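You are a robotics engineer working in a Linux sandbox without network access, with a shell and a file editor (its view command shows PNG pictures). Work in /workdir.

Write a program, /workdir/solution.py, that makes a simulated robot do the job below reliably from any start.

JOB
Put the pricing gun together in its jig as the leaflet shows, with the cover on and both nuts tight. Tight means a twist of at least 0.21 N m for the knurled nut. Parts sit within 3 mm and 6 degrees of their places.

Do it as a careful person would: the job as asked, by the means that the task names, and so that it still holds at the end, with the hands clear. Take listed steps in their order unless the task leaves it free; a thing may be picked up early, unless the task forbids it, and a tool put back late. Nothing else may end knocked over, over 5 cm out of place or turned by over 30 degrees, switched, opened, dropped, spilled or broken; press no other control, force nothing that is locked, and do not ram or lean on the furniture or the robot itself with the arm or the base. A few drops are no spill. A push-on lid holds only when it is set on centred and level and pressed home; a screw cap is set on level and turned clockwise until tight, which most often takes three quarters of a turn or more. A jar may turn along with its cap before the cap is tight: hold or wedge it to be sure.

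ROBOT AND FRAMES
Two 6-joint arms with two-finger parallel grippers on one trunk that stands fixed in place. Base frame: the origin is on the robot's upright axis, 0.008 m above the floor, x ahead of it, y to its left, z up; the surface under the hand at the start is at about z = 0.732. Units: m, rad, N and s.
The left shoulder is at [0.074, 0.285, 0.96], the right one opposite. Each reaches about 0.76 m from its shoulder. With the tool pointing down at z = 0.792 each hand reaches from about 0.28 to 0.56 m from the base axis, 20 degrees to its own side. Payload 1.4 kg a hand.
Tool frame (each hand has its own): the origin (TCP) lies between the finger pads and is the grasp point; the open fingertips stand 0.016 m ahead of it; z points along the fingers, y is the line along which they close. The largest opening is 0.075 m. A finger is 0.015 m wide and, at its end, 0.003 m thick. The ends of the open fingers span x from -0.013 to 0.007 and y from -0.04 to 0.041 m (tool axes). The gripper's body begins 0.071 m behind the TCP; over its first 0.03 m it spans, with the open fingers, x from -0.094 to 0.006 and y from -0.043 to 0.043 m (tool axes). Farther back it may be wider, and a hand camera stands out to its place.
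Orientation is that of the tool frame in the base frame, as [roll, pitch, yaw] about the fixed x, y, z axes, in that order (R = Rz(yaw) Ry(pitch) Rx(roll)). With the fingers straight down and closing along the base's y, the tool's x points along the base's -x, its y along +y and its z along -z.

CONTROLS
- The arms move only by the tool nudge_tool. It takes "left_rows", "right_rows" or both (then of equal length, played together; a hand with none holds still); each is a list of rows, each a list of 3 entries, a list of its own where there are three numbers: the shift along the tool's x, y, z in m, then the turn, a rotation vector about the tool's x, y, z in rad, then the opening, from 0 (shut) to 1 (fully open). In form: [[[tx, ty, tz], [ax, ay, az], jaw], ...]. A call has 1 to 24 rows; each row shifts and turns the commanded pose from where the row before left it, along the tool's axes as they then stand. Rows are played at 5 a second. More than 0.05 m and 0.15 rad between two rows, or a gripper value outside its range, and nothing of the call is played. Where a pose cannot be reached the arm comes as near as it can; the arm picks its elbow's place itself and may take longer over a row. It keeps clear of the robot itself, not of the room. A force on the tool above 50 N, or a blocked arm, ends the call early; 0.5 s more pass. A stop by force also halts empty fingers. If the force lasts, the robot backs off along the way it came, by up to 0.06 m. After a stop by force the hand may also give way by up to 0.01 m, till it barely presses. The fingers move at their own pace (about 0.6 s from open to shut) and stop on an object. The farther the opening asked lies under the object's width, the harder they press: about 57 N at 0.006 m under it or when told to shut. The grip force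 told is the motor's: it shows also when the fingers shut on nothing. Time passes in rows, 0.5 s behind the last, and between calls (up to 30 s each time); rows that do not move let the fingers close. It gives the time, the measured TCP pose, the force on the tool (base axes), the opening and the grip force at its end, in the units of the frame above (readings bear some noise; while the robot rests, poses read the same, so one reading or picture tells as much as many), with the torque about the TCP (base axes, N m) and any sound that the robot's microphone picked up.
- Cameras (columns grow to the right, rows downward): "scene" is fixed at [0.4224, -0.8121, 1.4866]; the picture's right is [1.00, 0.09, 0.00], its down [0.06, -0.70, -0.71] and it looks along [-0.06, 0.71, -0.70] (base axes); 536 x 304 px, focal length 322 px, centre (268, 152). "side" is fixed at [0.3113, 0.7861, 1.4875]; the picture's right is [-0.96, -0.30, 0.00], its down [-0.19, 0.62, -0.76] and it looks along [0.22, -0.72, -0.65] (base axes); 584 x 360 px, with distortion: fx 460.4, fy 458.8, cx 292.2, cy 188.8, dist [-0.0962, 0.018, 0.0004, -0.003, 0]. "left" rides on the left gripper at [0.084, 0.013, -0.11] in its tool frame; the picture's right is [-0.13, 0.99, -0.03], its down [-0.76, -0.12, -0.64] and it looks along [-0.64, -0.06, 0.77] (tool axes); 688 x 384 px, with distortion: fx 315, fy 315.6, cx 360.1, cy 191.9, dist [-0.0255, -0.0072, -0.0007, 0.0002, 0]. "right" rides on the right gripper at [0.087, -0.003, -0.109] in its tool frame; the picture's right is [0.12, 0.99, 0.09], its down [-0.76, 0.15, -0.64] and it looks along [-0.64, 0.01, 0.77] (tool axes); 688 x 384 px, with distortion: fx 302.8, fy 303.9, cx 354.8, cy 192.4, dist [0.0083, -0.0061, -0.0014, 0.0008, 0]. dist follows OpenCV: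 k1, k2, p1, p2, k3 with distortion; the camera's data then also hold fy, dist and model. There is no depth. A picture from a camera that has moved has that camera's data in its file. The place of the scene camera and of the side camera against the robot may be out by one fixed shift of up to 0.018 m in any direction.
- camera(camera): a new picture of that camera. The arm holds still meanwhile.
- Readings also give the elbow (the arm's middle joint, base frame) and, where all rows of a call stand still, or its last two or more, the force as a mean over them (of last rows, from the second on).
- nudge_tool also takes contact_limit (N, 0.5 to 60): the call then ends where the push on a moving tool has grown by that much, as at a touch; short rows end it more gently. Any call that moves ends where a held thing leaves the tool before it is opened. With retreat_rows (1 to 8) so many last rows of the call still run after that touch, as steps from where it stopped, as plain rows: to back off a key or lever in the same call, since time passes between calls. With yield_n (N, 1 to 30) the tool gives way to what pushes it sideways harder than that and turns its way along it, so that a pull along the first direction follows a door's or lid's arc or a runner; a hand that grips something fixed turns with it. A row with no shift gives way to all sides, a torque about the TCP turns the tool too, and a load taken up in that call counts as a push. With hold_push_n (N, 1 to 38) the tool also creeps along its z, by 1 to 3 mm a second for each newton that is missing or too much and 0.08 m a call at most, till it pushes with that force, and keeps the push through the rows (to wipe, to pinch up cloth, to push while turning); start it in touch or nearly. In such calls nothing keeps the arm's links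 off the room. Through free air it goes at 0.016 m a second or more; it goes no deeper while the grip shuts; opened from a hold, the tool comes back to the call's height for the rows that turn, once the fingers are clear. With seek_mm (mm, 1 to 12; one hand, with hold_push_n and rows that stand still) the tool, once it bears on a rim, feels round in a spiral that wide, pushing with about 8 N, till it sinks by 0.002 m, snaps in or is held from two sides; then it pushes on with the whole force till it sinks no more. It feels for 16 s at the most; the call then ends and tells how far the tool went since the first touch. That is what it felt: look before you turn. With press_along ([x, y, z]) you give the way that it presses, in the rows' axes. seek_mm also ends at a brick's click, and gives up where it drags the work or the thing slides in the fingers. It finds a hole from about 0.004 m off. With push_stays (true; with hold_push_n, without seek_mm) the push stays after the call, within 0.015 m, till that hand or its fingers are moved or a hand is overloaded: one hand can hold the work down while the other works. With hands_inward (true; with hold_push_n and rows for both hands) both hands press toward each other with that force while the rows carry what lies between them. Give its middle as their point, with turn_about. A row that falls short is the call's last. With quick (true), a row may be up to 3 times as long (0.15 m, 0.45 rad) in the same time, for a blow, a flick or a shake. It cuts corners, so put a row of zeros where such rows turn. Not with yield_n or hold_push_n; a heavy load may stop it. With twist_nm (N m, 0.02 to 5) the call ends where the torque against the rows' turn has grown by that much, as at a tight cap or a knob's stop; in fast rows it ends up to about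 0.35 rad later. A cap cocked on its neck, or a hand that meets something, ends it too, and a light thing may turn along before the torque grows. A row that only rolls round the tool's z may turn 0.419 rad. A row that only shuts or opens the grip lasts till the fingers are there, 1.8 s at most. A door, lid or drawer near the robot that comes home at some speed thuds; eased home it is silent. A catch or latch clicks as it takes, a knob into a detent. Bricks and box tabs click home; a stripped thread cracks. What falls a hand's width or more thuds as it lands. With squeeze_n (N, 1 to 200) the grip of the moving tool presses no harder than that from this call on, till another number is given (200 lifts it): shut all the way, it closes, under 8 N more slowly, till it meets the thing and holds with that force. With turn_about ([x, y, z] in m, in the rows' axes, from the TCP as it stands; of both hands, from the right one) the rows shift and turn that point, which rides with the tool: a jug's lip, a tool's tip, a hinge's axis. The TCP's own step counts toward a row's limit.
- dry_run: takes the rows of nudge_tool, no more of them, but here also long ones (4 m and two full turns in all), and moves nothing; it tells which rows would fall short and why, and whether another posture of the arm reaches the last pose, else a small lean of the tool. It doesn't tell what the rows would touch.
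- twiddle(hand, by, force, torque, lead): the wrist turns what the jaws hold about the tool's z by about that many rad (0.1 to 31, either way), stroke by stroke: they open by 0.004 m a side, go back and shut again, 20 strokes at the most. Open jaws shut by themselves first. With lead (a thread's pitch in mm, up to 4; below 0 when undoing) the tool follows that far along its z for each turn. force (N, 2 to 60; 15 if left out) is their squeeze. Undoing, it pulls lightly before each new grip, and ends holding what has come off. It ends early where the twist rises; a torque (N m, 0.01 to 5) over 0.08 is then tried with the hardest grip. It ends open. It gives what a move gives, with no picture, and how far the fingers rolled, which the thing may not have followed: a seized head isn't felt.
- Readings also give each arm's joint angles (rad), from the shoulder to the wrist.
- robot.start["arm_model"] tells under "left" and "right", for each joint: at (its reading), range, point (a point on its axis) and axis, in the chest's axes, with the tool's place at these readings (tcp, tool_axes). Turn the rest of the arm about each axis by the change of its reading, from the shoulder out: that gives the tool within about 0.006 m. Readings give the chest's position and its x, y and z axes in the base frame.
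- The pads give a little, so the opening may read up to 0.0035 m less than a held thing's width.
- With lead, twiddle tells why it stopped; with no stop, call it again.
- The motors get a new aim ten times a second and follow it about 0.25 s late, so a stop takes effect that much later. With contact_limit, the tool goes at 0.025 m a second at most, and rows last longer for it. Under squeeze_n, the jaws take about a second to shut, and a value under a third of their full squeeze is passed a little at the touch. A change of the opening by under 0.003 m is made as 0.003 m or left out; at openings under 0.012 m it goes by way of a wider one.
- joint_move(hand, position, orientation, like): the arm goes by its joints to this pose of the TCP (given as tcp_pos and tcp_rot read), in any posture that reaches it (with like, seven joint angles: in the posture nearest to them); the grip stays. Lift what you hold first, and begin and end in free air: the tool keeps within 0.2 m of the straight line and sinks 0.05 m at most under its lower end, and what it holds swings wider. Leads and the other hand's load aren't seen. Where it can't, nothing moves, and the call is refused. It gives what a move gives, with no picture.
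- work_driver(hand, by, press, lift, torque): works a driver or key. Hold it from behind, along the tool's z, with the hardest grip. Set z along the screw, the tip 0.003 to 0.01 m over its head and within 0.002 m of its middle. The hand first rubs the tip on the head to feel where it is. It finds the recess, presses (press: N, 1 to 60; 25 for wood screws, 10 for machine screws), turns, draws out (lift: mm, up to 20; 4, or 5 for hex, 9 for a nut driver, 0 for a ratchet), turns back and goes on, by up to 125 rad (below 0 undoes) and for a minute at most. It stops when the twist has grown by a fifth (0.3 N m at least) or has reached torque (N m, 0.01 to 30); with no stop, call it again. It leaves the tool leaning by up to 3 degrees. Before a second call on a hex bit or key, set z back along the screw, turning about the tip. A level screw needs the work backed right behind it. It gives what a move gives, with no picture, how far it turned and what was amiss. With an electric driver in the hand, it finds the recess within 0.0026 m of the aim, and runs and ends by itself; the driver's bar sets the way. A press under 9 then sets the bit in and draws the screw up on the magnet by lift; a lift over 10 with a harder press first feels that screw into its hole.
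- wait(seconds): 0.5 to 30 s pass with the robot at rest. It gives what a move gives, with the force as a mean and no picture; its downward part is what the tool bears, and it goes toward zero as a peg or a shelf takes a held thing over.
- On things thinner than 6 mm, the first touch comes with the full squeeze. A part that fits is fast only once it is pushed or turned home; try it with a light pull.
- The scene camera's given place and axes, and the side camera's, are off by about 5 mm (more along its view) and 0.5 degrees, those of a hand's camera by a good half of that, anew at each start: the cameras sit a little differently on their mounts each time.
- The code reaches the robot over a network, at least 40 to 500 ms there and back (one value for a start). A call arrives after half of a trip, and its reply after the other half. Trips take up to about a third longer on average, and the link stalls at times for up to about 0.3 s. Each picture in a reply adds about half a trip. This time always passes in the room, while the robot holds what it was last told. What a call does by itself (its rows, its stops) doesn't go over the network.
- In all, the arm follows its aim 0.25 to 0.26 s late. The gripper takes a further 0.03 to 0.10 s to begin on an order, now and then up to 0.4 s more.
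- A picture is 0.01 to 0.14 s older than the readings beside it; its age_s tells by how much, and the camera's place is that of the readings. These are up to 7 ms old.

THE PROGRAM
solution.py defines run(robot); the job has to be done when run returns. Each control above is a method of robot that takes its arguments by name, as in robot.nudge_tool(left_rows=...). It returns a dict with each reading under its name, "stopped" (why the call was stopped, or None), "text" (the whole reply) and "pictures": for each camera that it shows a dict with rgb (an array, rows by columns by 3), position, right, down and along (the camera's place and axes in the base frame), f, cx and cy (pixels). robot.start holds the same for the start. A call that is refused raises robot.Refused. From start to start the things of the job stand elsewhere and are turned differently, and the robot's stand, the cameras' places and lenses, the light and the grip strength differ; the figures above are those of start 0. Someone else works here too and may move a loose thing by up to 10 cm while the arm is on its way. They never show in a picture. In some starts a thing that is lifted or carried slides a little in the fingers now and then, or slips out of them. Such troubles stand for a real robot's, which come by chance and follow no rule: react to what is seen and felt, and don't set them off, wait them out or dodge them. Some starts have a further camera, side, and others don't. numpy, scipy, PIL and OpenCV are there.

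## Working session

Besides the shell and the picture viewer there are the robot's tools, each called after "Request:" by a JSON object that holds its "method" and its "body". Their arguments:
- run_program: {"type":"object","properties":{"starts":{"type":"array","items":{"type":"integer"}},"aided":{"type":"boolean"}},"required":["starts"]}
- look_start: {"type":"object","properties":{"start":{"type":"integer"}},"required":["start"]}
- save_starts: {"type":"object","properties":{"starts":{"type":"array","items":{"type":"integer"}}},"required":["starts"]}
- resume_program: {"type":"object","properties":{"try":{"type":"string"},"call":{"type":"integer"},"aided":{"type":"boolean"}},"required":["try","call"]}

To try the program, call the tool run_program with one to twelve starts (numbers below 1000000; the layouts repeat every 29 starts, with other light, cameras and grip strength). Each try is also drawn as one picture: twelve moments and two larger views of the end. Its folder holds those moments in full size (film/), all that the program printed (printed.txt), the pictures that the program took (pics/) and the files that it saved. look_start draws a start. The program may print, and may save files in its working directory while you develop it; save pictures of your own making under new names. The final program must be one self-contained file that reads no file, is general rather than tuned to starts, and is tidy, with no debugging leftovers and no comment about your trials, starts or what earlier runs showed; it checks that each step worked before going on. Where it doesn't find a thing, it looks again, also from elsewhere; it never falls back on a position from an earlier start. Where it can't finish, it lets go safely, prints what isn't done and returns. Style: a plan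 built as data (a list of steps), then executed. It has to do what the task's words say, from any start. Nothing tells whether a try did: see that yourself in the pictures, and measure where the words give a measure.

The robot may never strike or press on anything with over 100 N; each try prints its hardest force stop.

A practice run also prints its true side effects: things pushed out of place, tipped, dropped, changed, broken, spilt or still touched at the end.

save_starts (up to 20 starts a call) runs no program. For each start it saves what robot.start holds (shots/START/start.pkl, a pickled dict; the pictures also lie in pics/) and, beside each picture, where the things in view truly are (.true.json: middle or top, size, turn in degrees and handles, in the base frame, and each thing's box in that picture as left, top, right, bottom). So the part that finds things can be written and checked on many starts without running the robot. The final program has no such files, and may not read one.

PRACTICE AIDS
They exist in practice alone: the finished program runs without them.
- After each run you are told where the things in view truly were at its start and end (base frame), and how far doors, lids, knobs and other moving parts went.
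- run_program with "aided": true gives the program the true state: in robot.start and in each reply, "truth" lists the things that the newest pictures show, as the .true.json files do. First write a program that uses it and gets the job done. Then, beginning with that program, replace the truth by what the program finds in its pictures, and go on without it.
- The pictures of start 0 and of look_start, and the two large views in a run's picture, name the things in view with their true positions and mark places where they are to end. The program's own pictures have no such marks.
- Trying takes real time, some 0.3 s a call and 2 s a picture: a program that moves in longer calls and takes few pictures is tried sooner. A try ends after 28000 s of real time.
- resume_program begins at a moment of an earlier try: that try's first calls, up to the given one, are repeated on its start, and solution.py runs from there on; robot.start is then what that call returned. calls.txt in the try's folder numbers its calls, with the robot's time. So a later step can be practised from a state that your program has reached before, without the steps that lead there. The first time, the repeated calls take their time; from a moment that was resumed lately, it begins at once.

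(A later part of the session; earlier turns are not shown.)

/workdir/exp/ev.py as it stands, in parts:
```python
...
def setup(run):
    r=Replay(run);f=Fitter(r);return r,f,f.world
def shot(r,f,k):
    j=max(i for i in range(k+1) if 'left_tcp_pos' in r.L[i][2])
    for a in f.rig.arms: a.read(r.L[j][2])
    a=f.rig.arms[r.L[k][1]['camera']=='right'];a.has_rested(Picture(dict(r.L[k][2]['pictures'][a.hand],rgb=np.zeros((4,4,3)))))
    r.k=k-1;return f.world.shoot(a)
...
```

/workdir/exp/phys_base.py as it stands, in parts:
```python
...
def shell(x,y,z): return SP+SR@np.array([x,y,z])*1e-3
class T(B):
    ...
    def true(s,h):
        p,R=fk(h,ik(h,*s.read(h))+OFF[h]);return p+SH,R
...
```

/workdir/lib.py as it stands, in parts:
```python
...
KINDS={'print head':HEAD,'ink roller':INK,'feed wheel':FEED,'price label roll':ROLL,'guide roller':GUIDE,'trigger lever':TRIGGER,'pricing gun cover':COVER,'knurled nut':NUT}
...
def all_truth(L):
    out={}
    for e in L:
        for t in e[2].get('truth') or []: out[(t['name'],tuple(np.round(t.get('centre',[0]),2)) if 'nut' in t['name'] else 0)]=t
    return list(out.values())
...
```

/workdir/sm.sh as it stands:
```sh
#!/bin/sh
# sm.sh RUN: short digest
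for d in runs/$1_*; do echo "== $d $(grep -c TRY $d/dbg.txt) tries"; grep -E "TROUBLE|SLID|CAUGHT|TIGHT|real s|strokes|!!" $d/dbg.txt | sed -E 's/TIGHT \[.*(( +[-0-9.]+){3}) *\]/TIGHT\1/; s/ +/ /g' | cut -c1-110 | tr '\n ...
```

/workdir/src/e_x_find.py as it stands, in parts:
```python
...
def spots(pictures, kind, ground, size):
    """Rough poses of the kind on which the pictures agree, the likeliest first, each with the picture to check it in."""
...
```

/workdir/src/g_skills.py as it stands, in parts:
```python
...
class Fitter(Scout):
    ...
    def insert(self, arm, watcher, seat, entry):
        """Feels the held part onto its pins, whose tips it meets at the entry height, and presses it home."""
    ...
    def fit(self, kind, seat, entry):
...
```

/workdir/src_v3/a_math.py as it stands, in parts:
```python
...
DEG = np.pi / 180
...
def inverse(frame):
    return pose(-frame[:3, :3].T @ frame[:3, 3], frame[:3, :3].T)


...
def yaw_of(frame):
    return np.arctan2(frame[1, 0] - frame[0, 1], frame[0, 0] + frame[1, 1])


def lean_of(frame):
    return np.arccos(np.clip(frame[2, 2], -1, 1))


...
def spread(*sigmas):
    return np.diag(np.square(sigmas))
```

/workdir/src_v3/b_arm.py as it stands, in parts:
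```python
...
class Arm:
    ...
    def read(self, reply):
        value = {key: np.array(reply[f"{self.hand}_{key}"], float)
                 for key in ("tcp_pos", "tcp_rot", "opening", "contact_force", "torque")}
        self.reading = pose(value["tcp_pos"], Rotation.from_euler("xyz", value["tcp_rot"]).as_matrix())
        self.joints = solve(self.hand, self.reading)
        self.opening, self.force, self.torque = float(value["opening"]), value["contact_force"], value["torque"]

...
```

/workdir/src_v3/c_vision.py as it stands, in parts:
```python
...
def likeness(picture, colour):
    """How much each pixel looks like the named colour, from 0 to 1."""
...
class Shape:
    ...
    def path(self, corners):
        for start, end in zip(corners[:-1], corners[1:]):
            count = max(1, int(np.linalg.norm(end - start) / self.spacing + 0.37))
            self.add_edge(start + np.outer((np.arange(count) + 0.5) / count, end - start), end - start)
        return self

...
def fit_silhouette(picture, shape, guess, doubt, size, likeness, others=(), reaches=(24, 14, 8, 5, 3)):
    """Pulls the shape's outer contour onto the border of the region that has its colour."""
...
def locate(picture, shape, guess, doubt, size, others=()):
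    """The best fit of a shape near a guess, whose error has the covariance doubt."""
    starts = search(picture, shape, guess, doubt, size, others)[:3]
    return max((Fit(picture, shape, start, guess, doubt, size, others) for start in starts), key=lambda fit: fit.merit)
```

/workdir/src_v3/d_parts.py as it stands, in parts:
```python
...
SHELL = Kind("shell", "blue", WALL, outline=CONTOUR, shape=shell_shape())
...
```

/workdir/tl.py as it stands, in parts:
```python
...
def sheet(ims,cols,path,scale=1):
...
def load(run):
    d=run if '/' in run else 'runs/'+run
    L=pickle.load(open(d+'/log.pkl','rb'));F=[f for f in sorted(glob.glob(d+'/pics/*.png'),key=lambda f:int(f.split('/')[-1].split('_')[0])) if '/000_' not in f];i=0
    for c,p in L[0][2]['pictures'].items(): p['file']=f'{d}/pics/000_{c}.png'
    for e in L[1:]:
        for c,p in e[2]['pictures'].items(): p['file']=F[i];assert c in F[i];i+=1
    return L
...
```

Request:
{"method": "run_program", "body": {"starts": [80,83,85,86,69,73,87,88,89,90,91,92], "aided": true}}

```text
start 80: the program ran to its end; ended at 554 s after 361 calls; force stops 0; side effects: none; picture: runs/025_start80/film.png
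truly, at the start (base frame, m): price label roll middle [0.591, -0.178, 0.751], turned 109.0 degrees; guide roller middle [0.468, -0.19, 0.751], turned -116.0 degrees; feed wheel middle [0.492, -0.279, 0.743], turned -54.0 degrees; ink roller middle [0.539, -0.283, 0.743], turned -78.0 degrees; print head middle [0.573, 0.302, 0.751], turned -125.0 degrees; trigger lever middle [0.529, 0.415, 0.751], turned 151.0 degrees; pricing gun cover middle [0.369, 0.273, 0.75], turned -88.0 degrees; knurled nut middle [0.417, -0.245, 0.739], turned 110.0 degrees; knurled nut middle [0.386, -0.077, 0.748], turned 137.0 degrees; pricing gun parts board middle [0.444, 0.112, 0.741], turned -90.0 degrees; pricing gun shell middle [0.504, 0.111, 0.76], turned -90.0 degrees
truly, at the end (base frame, m): price label roll middle [0.534, 0.131, 0.755], turned -178.0 degrees; guide roller middle [0.534, 0.178, 0.755], turned -101.0 degrees; feed wheel middle [0.465, 0.175, 0.755], turned 26.0 degrees; print head middle [0.502, 0.202, 0.755], turned -91.0 degrees; trigger lever middle [0.48, 0.081, 0.755], turned -89.0 degrees; pricing gun cover middle [0.501, 0.112, 0.761], turned -90.0 degrees; knurled nut middle [0.504, 0.164, 0.777], turned 58.0 degrees; knurled nut middle [0.527, 0.018, 0.777], turned 106.0 degrees; spray bottle middle [0.364, 0.617, 0.867], turned 169.0 degrees; pricing gun parts board middle [0.441, 0.113, 0.741], turned -89.0 degrees; pricing gun shell middle [0.501, 0.112, 0.76], turned -90.0 degrees
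find the jig and the parts
lay the nuts ready
fit the print head
fit the ink roller
fit the feed wheel
fit the label roll
fit the guide roller
fit the trigger
  the trigger lies otherwise than it seemed
put the cover on
screw on the nut at the head
screw on the nut at the handle
take the hands clear
The pricing gun is together, with both nuts tight.

start 83: the program ran to its end; ended at 458 s after 294 calls; force stops 0; side effects: none; picture: runs/025_start83/film.png
truly, at the start (base frame, m): price label roll middle [0.294, -0.258, 0.758], turned 115.0 degrees; guide roller middle [0.457, -0.321, 0.749], turned -82.0 degrees; feed wheel middle [0.4, -0.134, 0.758], turned 30.0 degrees; ink roller middle [0.554, -0.068, 0.749], turned -89.0 degrees; print head middle [0.528, 0.271, 0.758], turned -8.0 degrees; trigger lever middle [0.418, 0.303, 0.758], turned -69.0 degrees; pricing gun cover middle [0.321, 0.196, 0.756], turned -96.0 degrees; knurled nut middle [0.482, -0.192, 0.754], turned 43.0 degrees; knurled nut middle [0.566, -0.207, 0.746], turned -49.0 degrees; pricing gun parts board middle [0.395, 0.053, 0.747], turned -94.0 degrees; pricing gun shell middle [0.454, 0.048, 0.766], turned -94.0 degrees; pricing gun leaflet middle [0.723, 0.344, 0.871], turned -83.0 degrees
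truly, at the end (base frame, m): price label roll middle [0.488, 0.064, 0.761], turned 91.0 degrees; feed wheel middle [0.422, 0.114, 0.761], turned 85.0 degrees; print head middle [0.461, 0.137, 0.761], turned -95.0 degrees; trigger lever middle [0.43, 0.02, 0.761], turned -93.0 degrees; pricing gun cover middle [0.454, 0.048, 0.767], turned -94.0 degrees; knurled nut middle [0.473, -0.047, 0.783], turned 10.0 degrees; knurled nut middle [0.46, 0.099, 0.783], turned -93.0 degrees; pricing gun parts board middle [0.394, 0.053, 0.747], turned -94.0 degrees; pricing gun shell middle [0.454, 0.048, 0.766], turned -94.0 degrees; yellow t-shirt middle [0.684, -0.309, 0.777], its own corners (two of the hem, then the upper outer ends) [[0.601, -0.293, 0.741], [0.693, -0.281, 0.741], [0.694, -0.411, 0.74], [0.631, -0.23, 0.74]], the middle of its top edge [0.768, -0.383, 0.746], 17% lying open
find the jig and the parts
lay the nuts ready
fit the print head
fit the ink roller
fit the feed wheel
fit the label roll
fit the guide roller
fit the trigger
  the trigger lies otherwise than it seemed
put the cover on
  the cover lies otherwise than it seemed
screw on the nut at the head
screw on the nut at the handle
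take the hands clear
The pricing gun is together, with both nuts tight.

start 85: the program ran to its end; ended at 535 s after 379 calls; force stops 0; side effects: none; picture: runs/025_start85/film.png
truly, at the start (base frame, m): price label roll middle [0.327, -0.305, 0.752], turned 154.0 degrees; guide roller middle [0.314, -0.033, 0.761], turned 172.0 degrees; feed wheel middle [0.368, -0.07, 0.761], turned 96.0 degrees; ink roller middle [0.582, -0.127, 0.752], turned -58.0 degrees; print head middle [0.601, 0.27, 0.757], turned 134.0 degrees; trigger lever middle [0.429, 0.296, 0.761], turned -46.0 degrees; pricing gun cover middle [0.332, 0.19, 0.759], turned -104.0 degrees; knurled nut middle [0.456, -0.154, 0.757], turned -56.0 degrees; knurled nut middle [0.389, -0.268, 0.757], turned -117.0 degrees; pricing gun parts board middle [0.412, 0.054, 0.75], turned -94.0 degrees; pricing gun shell middle [0.471, 0.049, 0.769], turned -94.0 degrees
truly, at the end (base frame, m): price label roll middle [0.505, 0.065, 0.764], turned -121.0 degrees; guide roller middle [0.509, 0.111, 0.764], turned -163.0 degrees; feed wheel middle [0.44, 0.115, 0.764], turned 139.0 degrees; ink roller middle [0.44, 0.154, 0.764], turned -33.0 degrees; print head middle [0.479, 0.138, 0.764], turned -96.0 degrees; trigger lever middle [0.447, 0.021, 0.764], turned -94.0 degrees; pricing gun cover middle [0.471, 0.049, 0.77], turned -95.0 degrees; knurled nut middle [0.488, -0.046, 0.786], turned -80.0 degrees; knurled nut middle [0.478, 0.1, 0.786], turned -104.0 degrees; pen pot middle [0.544, 0.504, 0.791], turned 176.0 degrees; pricing gun parts board middle [0.411, 0.055, 0.75], turned -94.0 degrees; pricing gun shell middle [0.471, 0.049, 0.769], turned -95.0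 degrees
find the jig and the parts
lay the nuts ready
fit the print head
fit the ink roller
fit the feed wheel
fit the label roll
fit the guide roller
fit the trigger
put the cover on
screw on the nut at the head
screw on the nut at the handle
take the hands clear
The pricing gun is together, with both nuts tight.

start 86: the program ran to its end; ended at 584 s after 391 calls; force stops 0; side effects: none; picture: runs/025_start86/film.png
truly, at the start (base frame, m): price label roll middle [0.35, -0.231, 0.767], turned 44.0 degrees; guide roller middle [0.507, -0.323, 0.759], turned -152.0 degrees; feed wheel middle [0.322, -0.314, 0.759], turned 118.0 degrees; ink roller middle [0.499, -0.227, 0.767], turned -84.0 degrees; print head middle [0.577, 0.164, 0.759], turned 15.0 degrees; trigger lever middle [0.553, 0.278, 0.767], turned -125.0 degrees; pricing gun cover middle [0.288, 0.286, 0.766], turned 98.0 degrees; knurled nut middle [0.418, -0.202, 0.763], turned 40.0 degrees; knurled nut middle [0.383, -0.302, 0.755], turned 8.0 degrees; pricing gun parts board middle [0.394, 0.055, 0.757], turned -95.0 degrees; pricing gun shell middle [0.454, 0.049, 0.776], turned -95.0 degrees; yellow t-shirt middle [0.678, -0.311, 0.786], its own corners (two of the hem, then the upper outer ends) [[0.595, -0.294, 0.75], [0.687, -0.284, 0.75], [0.686, -0.413, 0.749], [0.626, -0.232, 0.75]], the middle of its top edge [0.76, -0.387, 0.755], 17% lying open; pen pot middle [0.689, 0.004, 0.797], turned 31.0 degrees
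truly, at the end (base frame, m): price label roll middle [0.487, 0.065, 0.771], turned 120.0 degrees; feed wheel middle [0.422, 0.116, 0.771], turned -129.0 degrees; print head middle [0.462, 0.139, 0.771], turned -95.0 degrees; trigger lever middle [0.428, 0.021, 0.771], turned -94.0 degrees; pricing gun cover middle [0.452, 0.05, 0.777], turned -95.0 degrees; knurled nut middle [0.469, -0.047, 0.792], turned -12.0 degrees; knurled nut middle [0.46, 0.101, 0.792], turned -62.0 degrees; pricing gun parts board middle [0.393, 0.055, 0.757], turned -95.0 degrees; pricing gun shell middle [0.453, 0.049, 0.776], turned -95.0 degrees; yellow t-shirt middle [0.678, -0.311, 0.786], its own corners (two of the hem, then the upper outer ends) [[0.595, -0.294, 0.75], [0.687, -0.284, 0.75], [0.686, -0.413, 0.749], [0.626, -0.232, 0.75]], the middle of its top edge [0.76, -0.387, 0.755], 17% lying open
find the jig and the parts
  the gun's shell is not to be seen
  the gun's shell is not to be seen
lay the nuts ready
fit the print head
fit the ink roller
fit the feed wheel
fit the label roll
fit the guide roller
  the guide roller lies otherwise than it seemed
fit the trigger
put the cover on
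screw on the nut at the head
screw on the nut at the handle
take the hands clear
The pricing gun is together, with both nuts tight.

start 69: the program ran to its end; ended at 620 s after 368 calls; force stops 0; side effects: none; picture: runs/025_start69/film.png
truly, at the start (base frame, m): price label roll middle [0.452, -0.133, 0.763], turned 28.0 degrees; guide roller middle [0.421, -0.167, 0.763], turned 133.0 degrees; feed wheel middle [0.383, -0.234, 0.763], turned -104.0 degrees; ink roller middle [0.573, -0.261, 0.754], turned 170.0 degrees; print head middle [0.609, 0.175, 0.763], turned -76.0 degrees; trigger lever middle [0.481, 0.351, 0.763], turned -55.0 degrees; pricing gun cover middle [0.382, 0.244, 0.761], turned -99.0 degrees; knurled nut middle [0.649, -0.114, 0.75], turned 134.0 degrees; knurled nut middle [0.525, -0.072, 0.759], turned 18.0 degrees; pricing gun parts board middle [0.455, 0.097, 0.752], turned -91.0 degrees; pricing gun shell middle [0.519, 0.095, 0.772], turned -91.0 degrees
truly, at the end (base frame, m): price label roll middle [0.555, 0.113, 0.767], turned 86.0 degrees; guide roller middle [0.556, 0.162, 0.767], turned 171.0 degrees; feed wheel middle [0.483, 0.163, 0.767], turned -22.0 degrees; print head middle [0.524, 0.189, 0.767], turned -92.0 degrees; trigger lever middle [0.495, 0.063, 0.767], turned -90.0 degrees; pricing gun cover middle [0.518, 0.094, 0.773], turned -92.0 degrees; knurled nut middle [0.542, -0.006, 0.79], turned 13.0 degrees; knurled nut middle [0.524, 0.149, 0.79], turned -77.0 degrees; pricing gun parts board middle [0.455, 0.098, 0.752], turned -91.0 degrees; pricing gun shell middle [0.519, 0.094, 0.772], turned -92.0 degrees; pen pot middle [0.552, 0.645, 0.792], turned -112.0 degrees
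find the jig and the parts
lay the nuts ready
  the nut is not where it was
fit the print head
fit the ink roller
fit the feed wheel
fit the label roll
fit the guide roller
fit the trigger
put the cover on
screw on the nut at the head
screw on the nut at the handle
take the hands clear
The pricing gun is together, with both nuts tight.

start 73: the program ran to its end; ended at 637 s after 377 calls; force stops 0; side effects: none; picture: runs/025_start73/film.png
truly, at the start (base frame, m): price label roll middle [0.394, -0.254, 0.761], turned 146.0 degrees; guide roller middle [0.638, -0.294, 0.752], turned 152.0 degrees; feed wheel middle [0.602, -0.344, 0.752], turned -79.0 degrees; ink roller middle [0.555, -0.335, 0.752], turned -52.0 degrees; print head middle [0.569, 0.204, 0.761], turned 31.0 degrees; trigger lever middle [0.47, 0.265, 0.761], turned 120.0 degrees; pricing gun cover middle [0.339, 0.283, 0.759], turned -90.0 degrees; knurled nut middle [0.636, -0.219, 0.748], turned 67.0 degrees; knurled nut middle [0.437, -0.187, 0.757], turned -86.0 degrees; pricing gun parts board middle [0.455, 0.018, 0.75], turned -88.0 degrees; pricing gun shell middle [0.517, 0.019, 0.769], turned -88.0 degrees
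truly, at the end (base frame, m): price label roll middle [0.552, 0.038, 0.765], turned 148.0 degrees; guide roller middle [0.55, 0.087, 0.765], turned -137.0 degrees; feed wheel middle [0.479, 0.083, 0.765], turned -68.0 degrees; ink roller middle [0.474, 0.123, 0.765], turned -52.0 degrees; print head middle [0.517, 0.111, 0.765], turned -87.0 degrees; trigger lever middle [0.496, -0.013, 0.765], turned -88.0 degrees; pricing gun cover middle [0.519, 0.019, 0.771], turned -88.0 degrees; knurled nut middle [0.519, 0.072, 0.787], turned -38.0 degrees; knurled nut middle [0.547, -0.078, 0.787], turned 101.0 degrees; pen pot middle [0.516, 0.487, 0.79], turned 58.0 degrees; pricing gun parts board middle [0.456, 0.018, 0.75], turned -88.0 degrees; pricing gun shell middle [0.518, 0.018, 0.769], turned -88.0 degrees
find the jig and the parts
lay the nuts ready
fit the print head
fit the ink roller
fit the feed wheel
fit the label roll
fit the guide roller
fit the trigger
put the cover on
  the cover slipped out of the fingers
screw on the nut at the head
screw on the nut at the handle
take the hands clear
The pricing gun is together, with both nuts tight.

start 87: the program ran to its end; ended at 495 s after 331 calls; force stops 0; side effects: none; picture: runs/025_start87/film.png
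truly, at the start (base frame, m): price label roll middle [0.363, -0.187, 0.751], turned -55.0 degrees; guide roller middle [0.34, -0.393, 0.751], turned 67.0 degrees; feed wheel middle [0.381, -0.32, 0.751], turned -53.0 degrees; ink roller middle [0.553, -0.267, 0.751], turned -139.0 degrees; print head middle [0.598, 0.051, 0.748], turned 68.0 degrees; trigger lever middle [0.454, 0.132, 0.751], turned 66.0 degrees; pricing gun cover middle [0.287, 0.044, 0.75], turned -103.0 degrees; knurled nut middle [0.427, -0.279, 0.747], turned 95.0 degrees; knurled nut middle [0.571, -0.447, 0.739], turned 139.0 degrees; pricing gun parts board middle [0.422, -0.079, 0.741], turned -92.0 degrees; pricing gun shell middle [0.483, -0.083, 0.76], turned -92.0 degrees
truly, at the end (base frame, m): price label roll middle [0.517, -0.065, 0.755], turned -79.0 degrees; ink roller middle [0.447, 0.025, 0.755], turned -104.0 degrees; print head middle [0.488, 0.01, 0.755], turned -94.0 degrees; trigger lever middle [0.458, -0.113, 0.755], turned -92.0 degrees; pricing gun cover middle [0.482, -0.083, 0.761], turned -93.0 degrees; knurled nut middle [0.504, -0.18, 0.777], turned -151.0 degrees; knurled nut middle [0.488, -0.029, 0.777], turned -26.0 degrees; pricing gun parts board middle [0.421, -0.078, 0.741], turned -92.0 degrees; pricing gun shell middle [0.483, -0.082, 0.76], turned -93.0 degrees
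find the jig and the parts
lay the nuts ready
fit the print head
fit the ink roller
fit the feed wheel
fit the label roll
fit the guide roller
fit the trigger
put the cover on
screw on the nut at the head
screw on the nut at the handle
take the hands clear
The pricing gun is together, with both nuts tight.

start 88: the program ran to its end; ended at 556 s after 311 calls; force stops 0; side effects: none; picture: runs/025_start88/film.png
truly, at the start (base frame, m): price label roll middle [0.459, -0.247, 0.761], turned -12.0 degrees; guide roller middle [0.45, -0.145, 0.761], turned -17.0 degrees; feed wheel middle [0.306, -0.24, 0.761], turned 8.0 degrees; ink roller middle [0.498, -0.317, 0.761], turned -20.0 degrees; print head middle [0.557, 0.242, 0.761], turned 150.0 degrees; trigger lever middle [0.469, 0.289, 0.761], turned 44.0 degrees; pricing gun cover middle [0.325, 0.164, 0.76], turned 67.0 degrees; knurled nut middle [0.377, -0.194, 0.757], turned 78.0 degrees; knurled nut middle [0.384, -0.333, 0.749], turned 145.0 degrees; pricing gun parts board middle [0.387, 0.023, 0.75], turned -95.0 degrees; pricing gun shell middle [0.449, 0.016, 0.77], turned -95.0 degrees; yellow t-shirt middle [0.666, -0.347, 0.779], its own corners (two of the hem, then the upper outer ends) [[0.583, -0.329, 0.743], [0.676, -0.32, 0.743], [0.673, -0.449, 0.743], [0.615, -0.267, 0.743]], the middle of its top edge [0.747, -0.424, 0.749], 17% lying open; spray bottle middle [0.703, -0.039, 0.877], turned -21.0 degrees
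truly, at the end (base frame, m): price label roll middle [0.486, 0.031, 0.765], turned 22.0 degrees; guide roller middle [0.491, 0.079, 0.765], turned 7.0 degrees; feed wheel middle [0.419, 0.085, 0.765], turned -38.0 degrees; ink roller middle [0.414, 0.119, 0.765], turned 112.0 degrees; print head middle [0.461, 0.108, 0.765], turned -96.0 degrees; trigger lever middle [0.425, -0.013, 0.765], turned -94.0 degrees; pricing gun cover middle [0.45, 0.016, 0.771], turned -96.0 degrees; knurled nut middle [0.465, -0.084, 0.787], turned -8.0 degrees; knurled nut middle [0.458, 0.069, 0.787], turned 8.0 degrees; pen pot middle [0.471, 0.507, 0.791], turned -57.0 degrees; pricing gun parts board middle [0.387, 0.023, 0.75], turned -95.0 degrees; pricing gun shell middle [0.449, 0.016, 0.77], turned -96.0 degrees; yellow t-shirt middle [0.666, -0.347, 0.779], its own corners (two of the hem, then the upper outer ends) [[0.583, -0.329, 0.743], [0.676, -0.32, 0.743], [0.673, -0.449, 0.743], [0.615, -0.267, 0.743]], the middle of its top edge [0.747, -0.424, 0.749], 17% lying open
find the jig and the parts
lay the nuts ready
fit the print head
fit the ink roller
fit the feed wheel
fit the label roll
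fit the guide roller
fit the trigger
put the cover on
screw on the nut at the head
screw on the nut at the handle
take the hands clear
The pricing gun is together, with both nuts tight.

start 89: the program ran to its end; ended at 590 s after 415 calls; force stops 0; side effects: none; picture: runs/025_start89/film.png
truly, at the start (base frame, m): price label roll middle [0.542, -0.17, 0.752], turned -172.0 degrees; guide roller middle [0.683, -0.111, 0.743], turned 166.0 degrees; feed wheel middle [0.402, -0.123, 0.752], turned 19.0 degrees; ink roller middle [0.377, -0.01, 0.752], turned 96.0 degrees; print head middle [0.496, 0.428, 0.752], turned -69.0 degrees; trigger lever middle [0.533, 0.335, 0.752], turned -174.0 degrees; pricing gun cover middle [0.378, 0.267, 0.75], turned 72.0 degrees; knurled nut middle [0.461, -0.253, 0.74], turned 53.0 degrees; knurled nut middle [0.687, 0.029, 0.74], turned 75.0 degrees; pricing gun parts board middle [0.468, 0.125, 0.741], turned -83.0 degrees; pricing gun shell middle [0.527, 0.13, 0.76], turned -83.0 degrees; spray bottle middle [0.312, 0.647, 0.868], turned -48.0 degrees; pen pot middle [0.606, -0.344, 0.782], turned -94.0 degrees
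truly, at the end (base frame, m): price label roll middle [0.558, 0.152, 0.755], turned -116.0 degrees; feed wheel middle [0.485, 0.189, 0.755], turned 88.0 degrees; ink roller middle [0.477, 0.227, 0.755], turned 136.0 degrees; print head middle [0.519, 0.219, 0.755], turned -84.0 degrees; trigger lever middle [0.51, 0.097, 0.755], turned -82.0 degrees; pricing gun cover middle [0.528, 0.129, 0.761], turned -84.0 degrees; knurled nut middle [0.525, 0.182, 0.777], turned -118.0 degrees; knurled nut middle [0.563, 0.04, 0.777], turned -175.0 degrees; spray bottle middle [0.312, 0.647, 0.868], turned -48.0 degrees; pricing gun parts board middle [0.468, 0.124, 0.741], turned -83.0 degrees; pricing gun shell middle [0.528, 0.13, 0.76], turned -84.0 degrees; pen pot middle [0.606, -0.344, 0.782], turned -94.0 degrees
find the jig and the parts
lay the nuts ready
fit the print head
fit the ink roller
fit the feed wheel
fit the label roll
fit the guide roller
fit the trigger
put the cover on
screw on the nut at the head
screw on the nut at the handle
take the hands clear
The pricing gun is together, with both nuts tight.

start 90: the program ran to its end; ended at 525 s after 318 calls; force stops 0; side effects: none; picture: runs/025_start90/film.png
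truly, at the start (base frame, m): price label roll middle [0.514, -0.22, 0.751], turned 119.0 degrees; guide roller middle [0.314, -0.392, 0.742], turned 133.0 degrees; feed wheel middle [0.456, -0.259, 0.751], turned 163.0 degrees; ink roller middle [0.451, -0.325, 0.751], turned -54.0 degrees; print head middle [0.515, 0.139, 0.751], turned 94.0 degrees; trigger lever middle [0.461, 0.251, 0.751], turned -11.0 degrees; pricing gun cover middle [0.327, 0.108, 0.749], turned 72.0 degrees; knurled nut middle [0.477, -0.389, 0.738], turned 34.0 degrees; knurled nut middle [0.39, -0.421, 0.738], turned 150.0 degrees; pen pot middle [0.254, -0.483, 0.78], turned 67.0 degrees; pricing gun parts board middle [0.395, -0.036, 0.74], turned -89.0 degrees; pricing gun shell middle [0.457, -0.037, 0.759], turned -89.0 degrees
truly, at the end (base frame, m): price label roll middle [0.492, -0.017, 0.755], turned 111.0 degrees; guide roller middle [0.492, 0.031, 0.755], turned -95.0 degrees; feed wheel middle [0.42, 0.03, 0.755], turned -135.0 degrees; ink roller middle [0.416, 0.071, 0.755], turned -11.0 degrees; print head middle [0.459, 0.057, 0.755], turned -90.0 degrees; trigger lever middle [0.434, -0.068, 0.755], turned -89.0 degrees; pricing gun cover middle [0.458, -0.036, 0.761], turned -91.0 degrees; knurled nut middle [0.484, -0.134, 0.777], turned 77.0 degrees; knurled nut middle [0.46, 0.018, 0.777], turned -19.0 degrees; pen pot middle [0.254, -0.483, 0.78], turned 67.0 degrees; pricing gun parts board middle [0.395, -0.036, 0.74], turned -89.0 degrees; pricing gun leaflet middle [0.695, 0.303, 0.861], turned -86.0 degrees; pricing gun shell middle [0.457, -0.036, 0.759], turned -90.0 degrees
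find the jig and the parts
lay the nuts ready
fit the print head
fit the ink roller
fit the feed wheel
fit the label roll
fit the guide roller
fit the trigger
  the trigger is not where it was
put the cover on
screw on the nut at the head
screw on the nut at the handle
take the hands clear
The pricing gun is together, with both nuts tight.

start 91: the program ran to its end; ended at 695 s after 388 calls; force stops 0; side effects: none; picture: runs/025_start91/film.png
truly, at the start (base frame, m): price label roll middle [0.364, -0.245, 0.756], turned -60.0 degrees; guide roller middle [0.614, -0.326, 0.748], turned 74.0 degrees; feed wheel middle [0.633, -0.134, 0.748], turned 102.0 degrees; ink roller middle [0.5, -0.337, 0.748], turned -67.0 degrees; print head middle [0.507, 0.257, 0.756], turned -79.0 degrees; trigger lever middle [0.523, 0.339, 0.756], turned 163.0 degrees; pricing gun cover middle [0.34, 0.172, 0.755], turned -97.0 degrees; knurled nut middle [0.422, -0.104, 0.752], turned 83.0 degrees; knurled nut middle [0.656, -0.068, 0.744], turned -57.0 degrees; pricing gun parts board middle [0.437, 0.058, 0.746], turned -84.0 degrees; pricing gun shell middle [0.497, 0.063, 0.765], turned -84.0 degrees
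truly, at the end (base frame, m): price label roll middle [0.529, 0.085, 0.76], turned 34.0 degrees; feed wheel middle [0.454, 0.123, 0.76], turned 152.0 degrees; print head middle [0.489, 0.152, 0.76], turned -85.0 degrees; trigger lever middle [0.479, 0.03, 0.76], turned -83.0 degrees; pricing gun cover middle [0.497, 0.063, 0.766], turned -85.0 degrees; knurled nut middle [0.532, -0.029, 0.782], turned 99.0 degrees; knurled nut middle [0.495, 0.115, 0.782], turned -9.0 degrees; spray bottle middle [0.272, 0.58, 0.872], turned 176.0 degrees; pricing gun parts board middle [0.437, 0.058, 0.746], turned -84.0 degrees; pricing gun shell middle [0.497, 0.063, 0.765], turned -84.0 degrees
find the jig and the parts
lay the nuts ready
fit the print head
fit the ink roller
fit the feed wheel
fit the label roll
fit the guide roller
fit the trigger
  the trigger lies otherwise than it seemed
put the cover on
screw on the nut at the head
screw on the nut at the handle
take the hands clear
The pricing gun is together, with both nuts tight.

start 92: the program ran to its end; ended at 499 s after 299 calls; force stops 0; side effects: none; picture: runs/025_start92/film.png
truly, at the start (base frame, m): price label roll middle [0.35, -0.196, 0.756], turned 175.0 degrees; guide roller middle [0.323, -0.055, 0.756], turned -154.0 degrees; feed wheel middle [0.312, 0.0, 0.756], turned 83.0 degrees; ink roller middle [0.466, -0.142, 0.756], turned -150.0 degrees; print head middle [0.535, 0.252, 0.756], turned -48.0 degrees; trigger lever middle [0.394, 0.339, 0.756], turned 118.0 degrees; pricing gun cover middle [0.271, 0.348, 0.754], turned -89.0 degrees; knurled nut middle [0.558, -0.243, 0.743], turned -175.0 degrees; knurled nut middle [0.522, -0.05, 0.752], turned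 -61.0 degrees; pricing gun parts board middle [0.399, 0.112, 0.745], turned -84.0 degrees; pricing gun shell middle [0.461, 0.117, 0.764], turned -84.0 degrees; pen pot middle [0.715, 0.107, 0.785], turned 98.0 degrees; pricing gun leaflet middle [0.685, 0.443, 0.861], turned -87.0 degrees
truly, at the end (base frame, m): price label roll middle [0.494, 0.139, 0.759], turned -120.0 degrees; guide roller middle [0.49, 0.187, 0.759], turned -129.0 degrees; feed wheel middle [0.418, 0.179, 0.759], turned 168.0 degrees; ink roller middle [0.411, 0.219, 0.759], turned -115.0 degrees; print head middle [0.455, 0.209, 0.759], turned -85.0 degrees; trigger lever middle [0.442, 0.084, 0.759], turned -83.0 degrees; pricing gun cover middle [0.462, 0.117, 0.766], turned -86.0 degrees; knurled nut middle [0.496, 0.022, 0.782], turned -72.0 degrees; knurled nut middle [0.46, 0.171, 0.782], turned 70.0 degrees; pricing gun parts board middle [0.399, 0.112, 0.745], turned -84.0 degrees; pricing gun shell middle [0.461, 0.117, 0.764], turned -85.0 degrees; pricing gun leaflet middle [0.685, 0.443, 0.861], turned -87.0 degrees
find the jig and the parts
lay the nuts ready
fit the print head
  the print head is not where it was
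fit the ink roller
fit the feed wheel
fit the label roll
fit the guide roller
fit the trigger
put the cover on
screw on the nut at the head
screw on the nut at the handle
take the hands clear
The pricing gun is together, with both nuts tight.
```

```bash
cd /workdir && export OMP_NUM_THREADS=1; cat exp/rel.py; ./sm.sh 025; ls shots | tr '\n' ' '; python - <<'E'
import json,glob
f=glob.glob('/workdir/shots/100/*/*.true.json')+glob.glob('/workdir/shots/100/*.true.json');print(f);print(open(f[0]).read()[:700])
E
```

```text
import sys;sys.path.insert(0,'/workdir')
import tl,numpy as np,glob,re
np.set_printoptions(precision=1,suppress=True,linewidth=200)
for d in sum((sorted(glob.glob(f'runs/{r}_*')) for r in sys.argv[1:]),[]):
    L=tl.load(d)
    T=lambda k,name:[t for t in L[k][2].get('truth') or [] if name in t['name']]
    sh=None
    for k,(n,a,o) in enumerate(L):
        for t in o.get('truth') or []:
            if 'shell' in t['name']: sh=t
        if n!='nudge_tool': continue
        for h in('left','right'):
            r=a.get(h+'_rows')
            if r and len(r)>2 and r[0][0]==[0,0,0] and r[1][0]==[0,0,0] and 0.48<r[0][2]<0.58 and L[k-1][0]=='camera' and k+1<len(L):
                s=sh['size'][0]/0.2551;y=np.radians(sh['yaw']);R=np.array([[np.cos(y),-np.sin(y)],[np.sin(y),np.cos(y)]])
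                tcp=np.array(o[h+'_tcp_pos'])
                def f(k):
                    c=T(k,'nut')
                    if not c: return None
                    t=min(c,key=lambda t:np.linalg.norm(np.array(t['centre'][:2])-tcp[:2]))
                    p=(np.array(t['centre'][:2])-sh['centre'][:2])@R*1e3/s
                    st=min(((-53.36,2.97),(96.88,26.02)),key=lambda q:np.linalg.norm(p-q))
                    return p-st,round((t['centre'][2]-sh['foot_top_z'][0])*1e3/s-6.7,1),t['tilt']
                print(d[5:],k,h,f(k-1),f(k+1),L[k-2][2][h+'_contact_force'])
== runs/025_start69 13 tries
29 TROUBLE the nut is not where it was|258 strokes left 200.0 5.0|291 TIGHT [0.1 0.33 0.47] 35.21|314 strokes left 130.0 40.0|365 TIGHT [0.1 0.39 0.49] 34.33|368 real s 1089.87 cpu 37.35|
== runs/025_start73 9 tries
193 !! ['stopped in row 9 (left hand): the held thing left the tool; the commanded pose is now the measured on|193 TROUBLE the cover slipped out of the fingers|249 strokes left 210.0 15.0|297 TIGHT 0.39 0.26 0.54 40.62|318 strokes right 130.0 20.0|374 TIGHT 0.13 0.47 0.55 40.82|375 !! ["right hand out of reach, approached as far as the arm can: row 1 (row 1: the arm can't take that pose|377 real s 1169.37 cpu 38.77|
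== runs/025_start80 9 tries
188 TROUBLE the trigger lies otherwise than it seemed|247 strokes left 200.0 10.0|286 TIGHT 0.24 0.47 0.46 39.75|306 strokes left 140.0 30.0|358 TIGHT 0.27 0.42 0.42 39.85|361 real s 1124.62 cpu 37.53|
== runs/025_start83 9 tries
134 TROUBLE the trigger lies otherwise than it seemed|153 TROUBLE the cover lies otherwise than it seemed|191 strokes left 210.0 10.0|230 TIGHT 0.38 0.38 0.43 38.9|250 strokes right 160.0 5.0|291 TIGHT 0.26 0.44 0.45 39.55|292 !! ["right hand out of reach, approached as far as the arm can: row 1 (row 1: the arm can't take that pose|294 real s 934.57 cpu 31.44|
== runs/025_start85 12 tries
226 strokes left 210.0 5.0|288 TIGHT 0.11 0.33 0.49 45.37|309 strokes right 140.0 10.0|376 TIGHT 0.29 0.35 0.56 44.94|379 real s 1186.34 cpu 36.86|
== runs/025_start86 9 tries
12 TROUBLE the gun's shell is not to be seen|24 TROUBLE the gun's shell is not to be seen|141 TROUBLE the guide roller lies otherwise than it seemed|245 strokes left 210.0 5.0|304 TIGHT 0.25 0.41 0.48 45.17|305 !! ["left hand out of reach, approached as far as the arm can: row 1 (row 1: the arm can't take that pose |324 strokes right 150.0 5.0|388 TIGHT 0.33 0.46 0.52 45.36|391 real s 1227.39 cpu 38.02|
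== runs/025_start87 9 tries
203 strokes right 150.0 10.0|257 TIGHT 0.28 0.29 0.52 42.49|277 strokes right 170.0 5.0|328 TIGHT 0.04 0.49 0.5 42.49|331 real s 972.44 cpu 40.81|
== runs/025_start88 9 tries
203 strokes left 210.0 10.0|244 TIGHT 0.34 0.4 0.44 39.7|264 strokes right 160.0 5.0|308 TIGHT 0.31 0.35 0.47 39.85|311 real s 1064.0 cpu 36.12|
== runs/025_start89 10 tries
257 strokes left 210.0 5.0|309 TIGHT 0.29 0.4 0.48 42.17|330 strokes left 130.0 35.0|412 TIGHT 0.26 0.31 0.49 42.39|415 real s 1207.61 cpu 38.18|
== runs/025_start90 9 tries
152 TROUBLE the trigger is not where it was|225 strokes left 210.0 10.0|256 TIGHT [0.1 0.45 0.45] 36.95|276 strokes right 170.0 5.0|315 TIGHT 0.24 0.48 0.41 39.17|318 real s 962.86 cpu 48.63|
== runs/025_start91 9 tries
169 TROUBLE the trigger lies otherwise than it seemed|244 strokes left 220.0 5.0|294 TIGHT 0.36 0.44 0.59 43.94|314 strokes right 130.0 25.0|385 TIGHT 0.26 0.46 0.55 43.86|388 real s 1242.77 cpu 43.72|
== runs/025_start92 9 tries
33 TROUBLE the print head is not where it was|206 strokes left 210.0 5.0|237 TIGHT [0.1 0.39 0.6 ] 36.95|259 strokes left 180.0 15.0|296 TIGHT [0.1 0.41 0.59] 38.0|299 real s 899.78 cpu 40.35|
0 1 10 100 101 102 103 104 105 106 107 108 109 11 110 111 112 113 114 115 116 117 118 119 12 13 14 15 16 17 18 19 2 20 21 22 23 24 25 26 27 28 29 3 30 31 4 5 6 7 8 83 9 ['/workdir/shots/100/pics/000_side.true.json', '/workdir/shots/100/pics/000_scene.true.json', '/workdir/shots/100/pics/000_right.true.json', '/workdir/shots/100/pics/000_left.true.json']
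{"time_s": 0.0, "things": [{"name": "price label roll", "centre": [0.405, -0.156, 0.761], "size": [0.048, 0.047, 0.021], "yaw": -59.0, "tilt": 0, "foot_top_z": [0.751, 0.772], "box": [331, 148, 351, 165]}, {"name": "guide roller", "centre": [0.523, -0.195, 0.761], "size": [0.015, 0.015, 0.021], "yaw": -8.0, "tilt": 0, "foot_top_z": [0.751, 0.772], "box": [303, 136, 309, 145]}, {"name": "feed wheel", "centre": [0.602, -0.119, 0.753], "size": [0.031, 0.031, 0.021], "yaw": -71.0, "tilt": 0, "foot_top_z": [0.742, 0.763], "box": [262, 143, 274, 155]}, {"name": "ink roller", "centre": [0.385, -0.241, 0.761], "size": [0.013, 0.013, 0.021], "yaw": 68.0, "tilt": 0, "foot_top_z": [0.751, 0.772], "box"
```

```bash
cd /workdir && export OMP_NUM_THREADS=1 && grep -h -B2 -A3 "out of reach" runs/025_start{73,86}/dbg.txt | cut -c1-420; python - <<'E'
import sys;sys.path.insert(0,'.')
from lib import *
for run,k in(('025_start73',375),('025_start83',292),('025_start86',305)):
    L=load(run);h='left' if '86' in run else 'right'
    for j in(k-1,k,k+2): print(run,j,L[j][0],len(L[j][1].get(h+'_rows',[])),L[j][2].get(h+'_joint angles'),L[j][2].get(h+'_tcp_pos'),L[j][2].get(h+'_opening'))
import json,glob,collections
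c=collections.Counter()
for d in glob.glob('shots/*'):
    T={}
    for f in glob.glob(d+'/pics/*.true.json'):
        for t in json.load(open(f))['things']:
            if t['name'] in KINDS: T[t['name'],tuple(t['centre'])]=t['tilt']
    for (n,_),v in T.items():
        if v>3: c[n,v//10*10]+=1
print(sorted(c.items()))
E
```

```text
374   twist 0.68 0.13
374 TIGHT [ 0.   -0.05  0.1   0.25  0.33  0.13  0.47  0.55] 40.82
375   !! ["right hand out of reach, approached as far as the arm can: row 1 (row 1: the arm can't take that pose from this posture; short by 0.0 m and 0.07 rad)"]
376   over nut 0.71 85.0 [ 0.66 -0.45 -0.34  0.26  0.09  0.  ] True
376 STEP take the hands clear 632.9
377 real s 1169.37 cpu 38.77
--
304   twist 0.57 0.08
304 TIGHT [0.01 0.02 0.02 0.09 0.15 0.25 0.41 0.48] 45.17
305   !! ["left hand out of reach, approached as far as the arm can: row 1 (row 1: the arm can't take that pose from this posture; short by 0.0 m and 0.052 rad)"]
306   over nut 0.68 75.03 [-0.41  0.04  0.35  0.1  -0.32  0.  ] True
306 STEP screw on the nut at the handle 439.0
306 plan nut right 5.0 0.2 False
025_start73 374 nudge_tool 1 [0.473, 1.21, 0.0, 0.632, 1.171, 1.904, 1.187] [0.5429, -0.0708, 0.8012] 0.023
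025_start73 375 nudge_tool 5 [0.469, 1.21, 0.0, 0.632, 1.166, 1.904, 1.176] [0.5446, -0.0718, 0.8016] 0.04
025_start73 377 nudge_tool 15 [-0.168, -0.04, 0.0, 2.075, 1.089, 1.581, -0.089] [0.272, -0.3419, 0.9272] 0.04
025_start83 291 nudge_tool 1 [0.576, 1.068, 0.0, 0.927, 1.042, 1.527, -0.415] [0.4722, -0.0452, 0.7968] 0.0217
025_start83 292 nudge_tool 5 [0.578, 1.07, 0.0, 0.925, 1.04, 1.527, -0.421] [0.4722, -0.0442, 0.797] 0.0387
025_start83 294 nudge_tool 13 [-0.161, -0.047, 0.0, 2.056, 1.115, 1.552, -0.136] [0.2725, -0.3375, 0.9332] 0.0387
025_start86 304 nudge_tool 1 [0.426, 0.855, 0.0, 1.299, 0.878, 1.595, 0.604] [0.4585, 0.0962, 0.8049] 0.0219
025_start86 305 nudge_tool 5 [0.424, 0.855, 0.0, 1.299, 0.876, 1.595, 0.613] [0.4597, 0.0966, 0.8051] 0.0389
025_start86 307 nudge_tool 11 [-0.19, -0.023, 0.0, 2.065, 1.066, 1.559, -0.035] [0.2794, 0.3416, 0.9244] 0.0389
[(('feed wheel', 20), 1), (('feed wheel', 30), 3), (('knurled nut', 20), 2), (('price label roll', 10), 7), (('print head', 10), 7)]
```

```bash
cd /workdir && export OMP_NUM_THREADS=1 && cat > exp/fs.py <<'E'
import sys;sys.path.insert(0,'.')
from exp.ev import *
run=sys.argv[1];r,f,W=setup(run);ks=[k for k,e in enumerate(r.L) if e[0]=='camera'];P=[shot(r,f,k) for k in ks[:8]]
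sheet([lab(np.ascontiguousarray(p.rgb[...,::-1]),i) for i,p in enumerate(P)],2,'v/a.png',0.7)
T=[t for t in all_truth(r.L[:27]) if 'shell' in t['name']][0];print(T['centre'],T['yaw'],T['foot_top_z'],T['size'])
doubt = spread(0.012, 0.012, 0.012, 0.04, 0.04, 0.12);level=W.shell[2,3]
for i,p in enumerate(P):
    for m,fr,_ in islice(spots([p],SHELL,level,W.size),2):
        guess=inverse(p.frame)@fr
        start = fit_silhouette(p, W.landmark, guess, doubt, W.size, likeness(p, "blue"));fit=locate(p, W.landmark, start, doubt / 6, W.size)
        g=p.frame@fit.seen
        print(i,'%.2f'%m,fr[:2,3],round(yaw_of(fr)/DEG),'->',g[:3,3],round(yaw_of(g)/DEG),round(lean_of(g)/DEG,1),'sup %.2f vis %.2f'%(fit.support,fit.visible))
E
python exp/fs.py 025_start86
```

```text
[0.454, 0.049, 0.776] -95.0 [0.757, 0.794] [0.249, 0.133, 0.038]
0 0.35 [0.342 0.272] 48 -> [0.325 0.29  0.723] 57 0.9 sup 0.13 vis 1.00
0 0.31 [0.302 0.176] -84 -> [0.304 0.177 0.747] -75 3.9 sup 0.14 vis 0.82
1 0.22 [0.402 0.168] -180 -> [0.41  0.161 0.768] 169 5.9 sup 0.23 vis 0.75
1 0.17 [0.41 0.22] -24 -> [0.416 0.223 0.745] -25 1.2 sup 0.21 vis 0.96
2 0.28 [0.63  0.264] -168 -> [0.643 0.283 0.738] -173 2.9 sup 0.13 vis 1.00
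2 0.24 [0.678 0.328] 120 -> [0.71  0.351 0.733] 118 7.5 sup 0.16 vis 1.00
3 0.43 [0.526 0.084] -72 -> [0.532 0.099 0.752] -68 1.5 sup 0.19 vis 0.96
3 0.31 [0.562 0.152] -12 -> [0.564 0.132 0.749] -6 8.1 sup 0.14 vis 1.00
4 0.22 [0.646 0.468] 156 -> [0.663 0.463 0.737] 163 2.2 sup 0.12 vis 1.00
4 0.07 [0.598 0.132] 36 -> [0.606 0.129 0.747] 25 1.1 sup 0.13 vis 0.90
5 0.06 [ 0.59  -0.072] -60 -> [ 0.605 -0.076  0.75 ] -59 2.7 sup 0.08 vis 1.00
6 0.45 [0.298 0.28 ] 108 -> [0.291 0.287 0.761] 101 2.9 sup 0.21 vis 1.00
6 0.42 [0.33  0.172] -72 -> [0.317 0.179 0.761] -77 4.3 sup 0.09 vis 1.00
7 0.21 [ 0.486 -0.008] -120 -> [ 0.484 -0.017  0.733] -115 2.1 sup 0.15 vis 1.00
```

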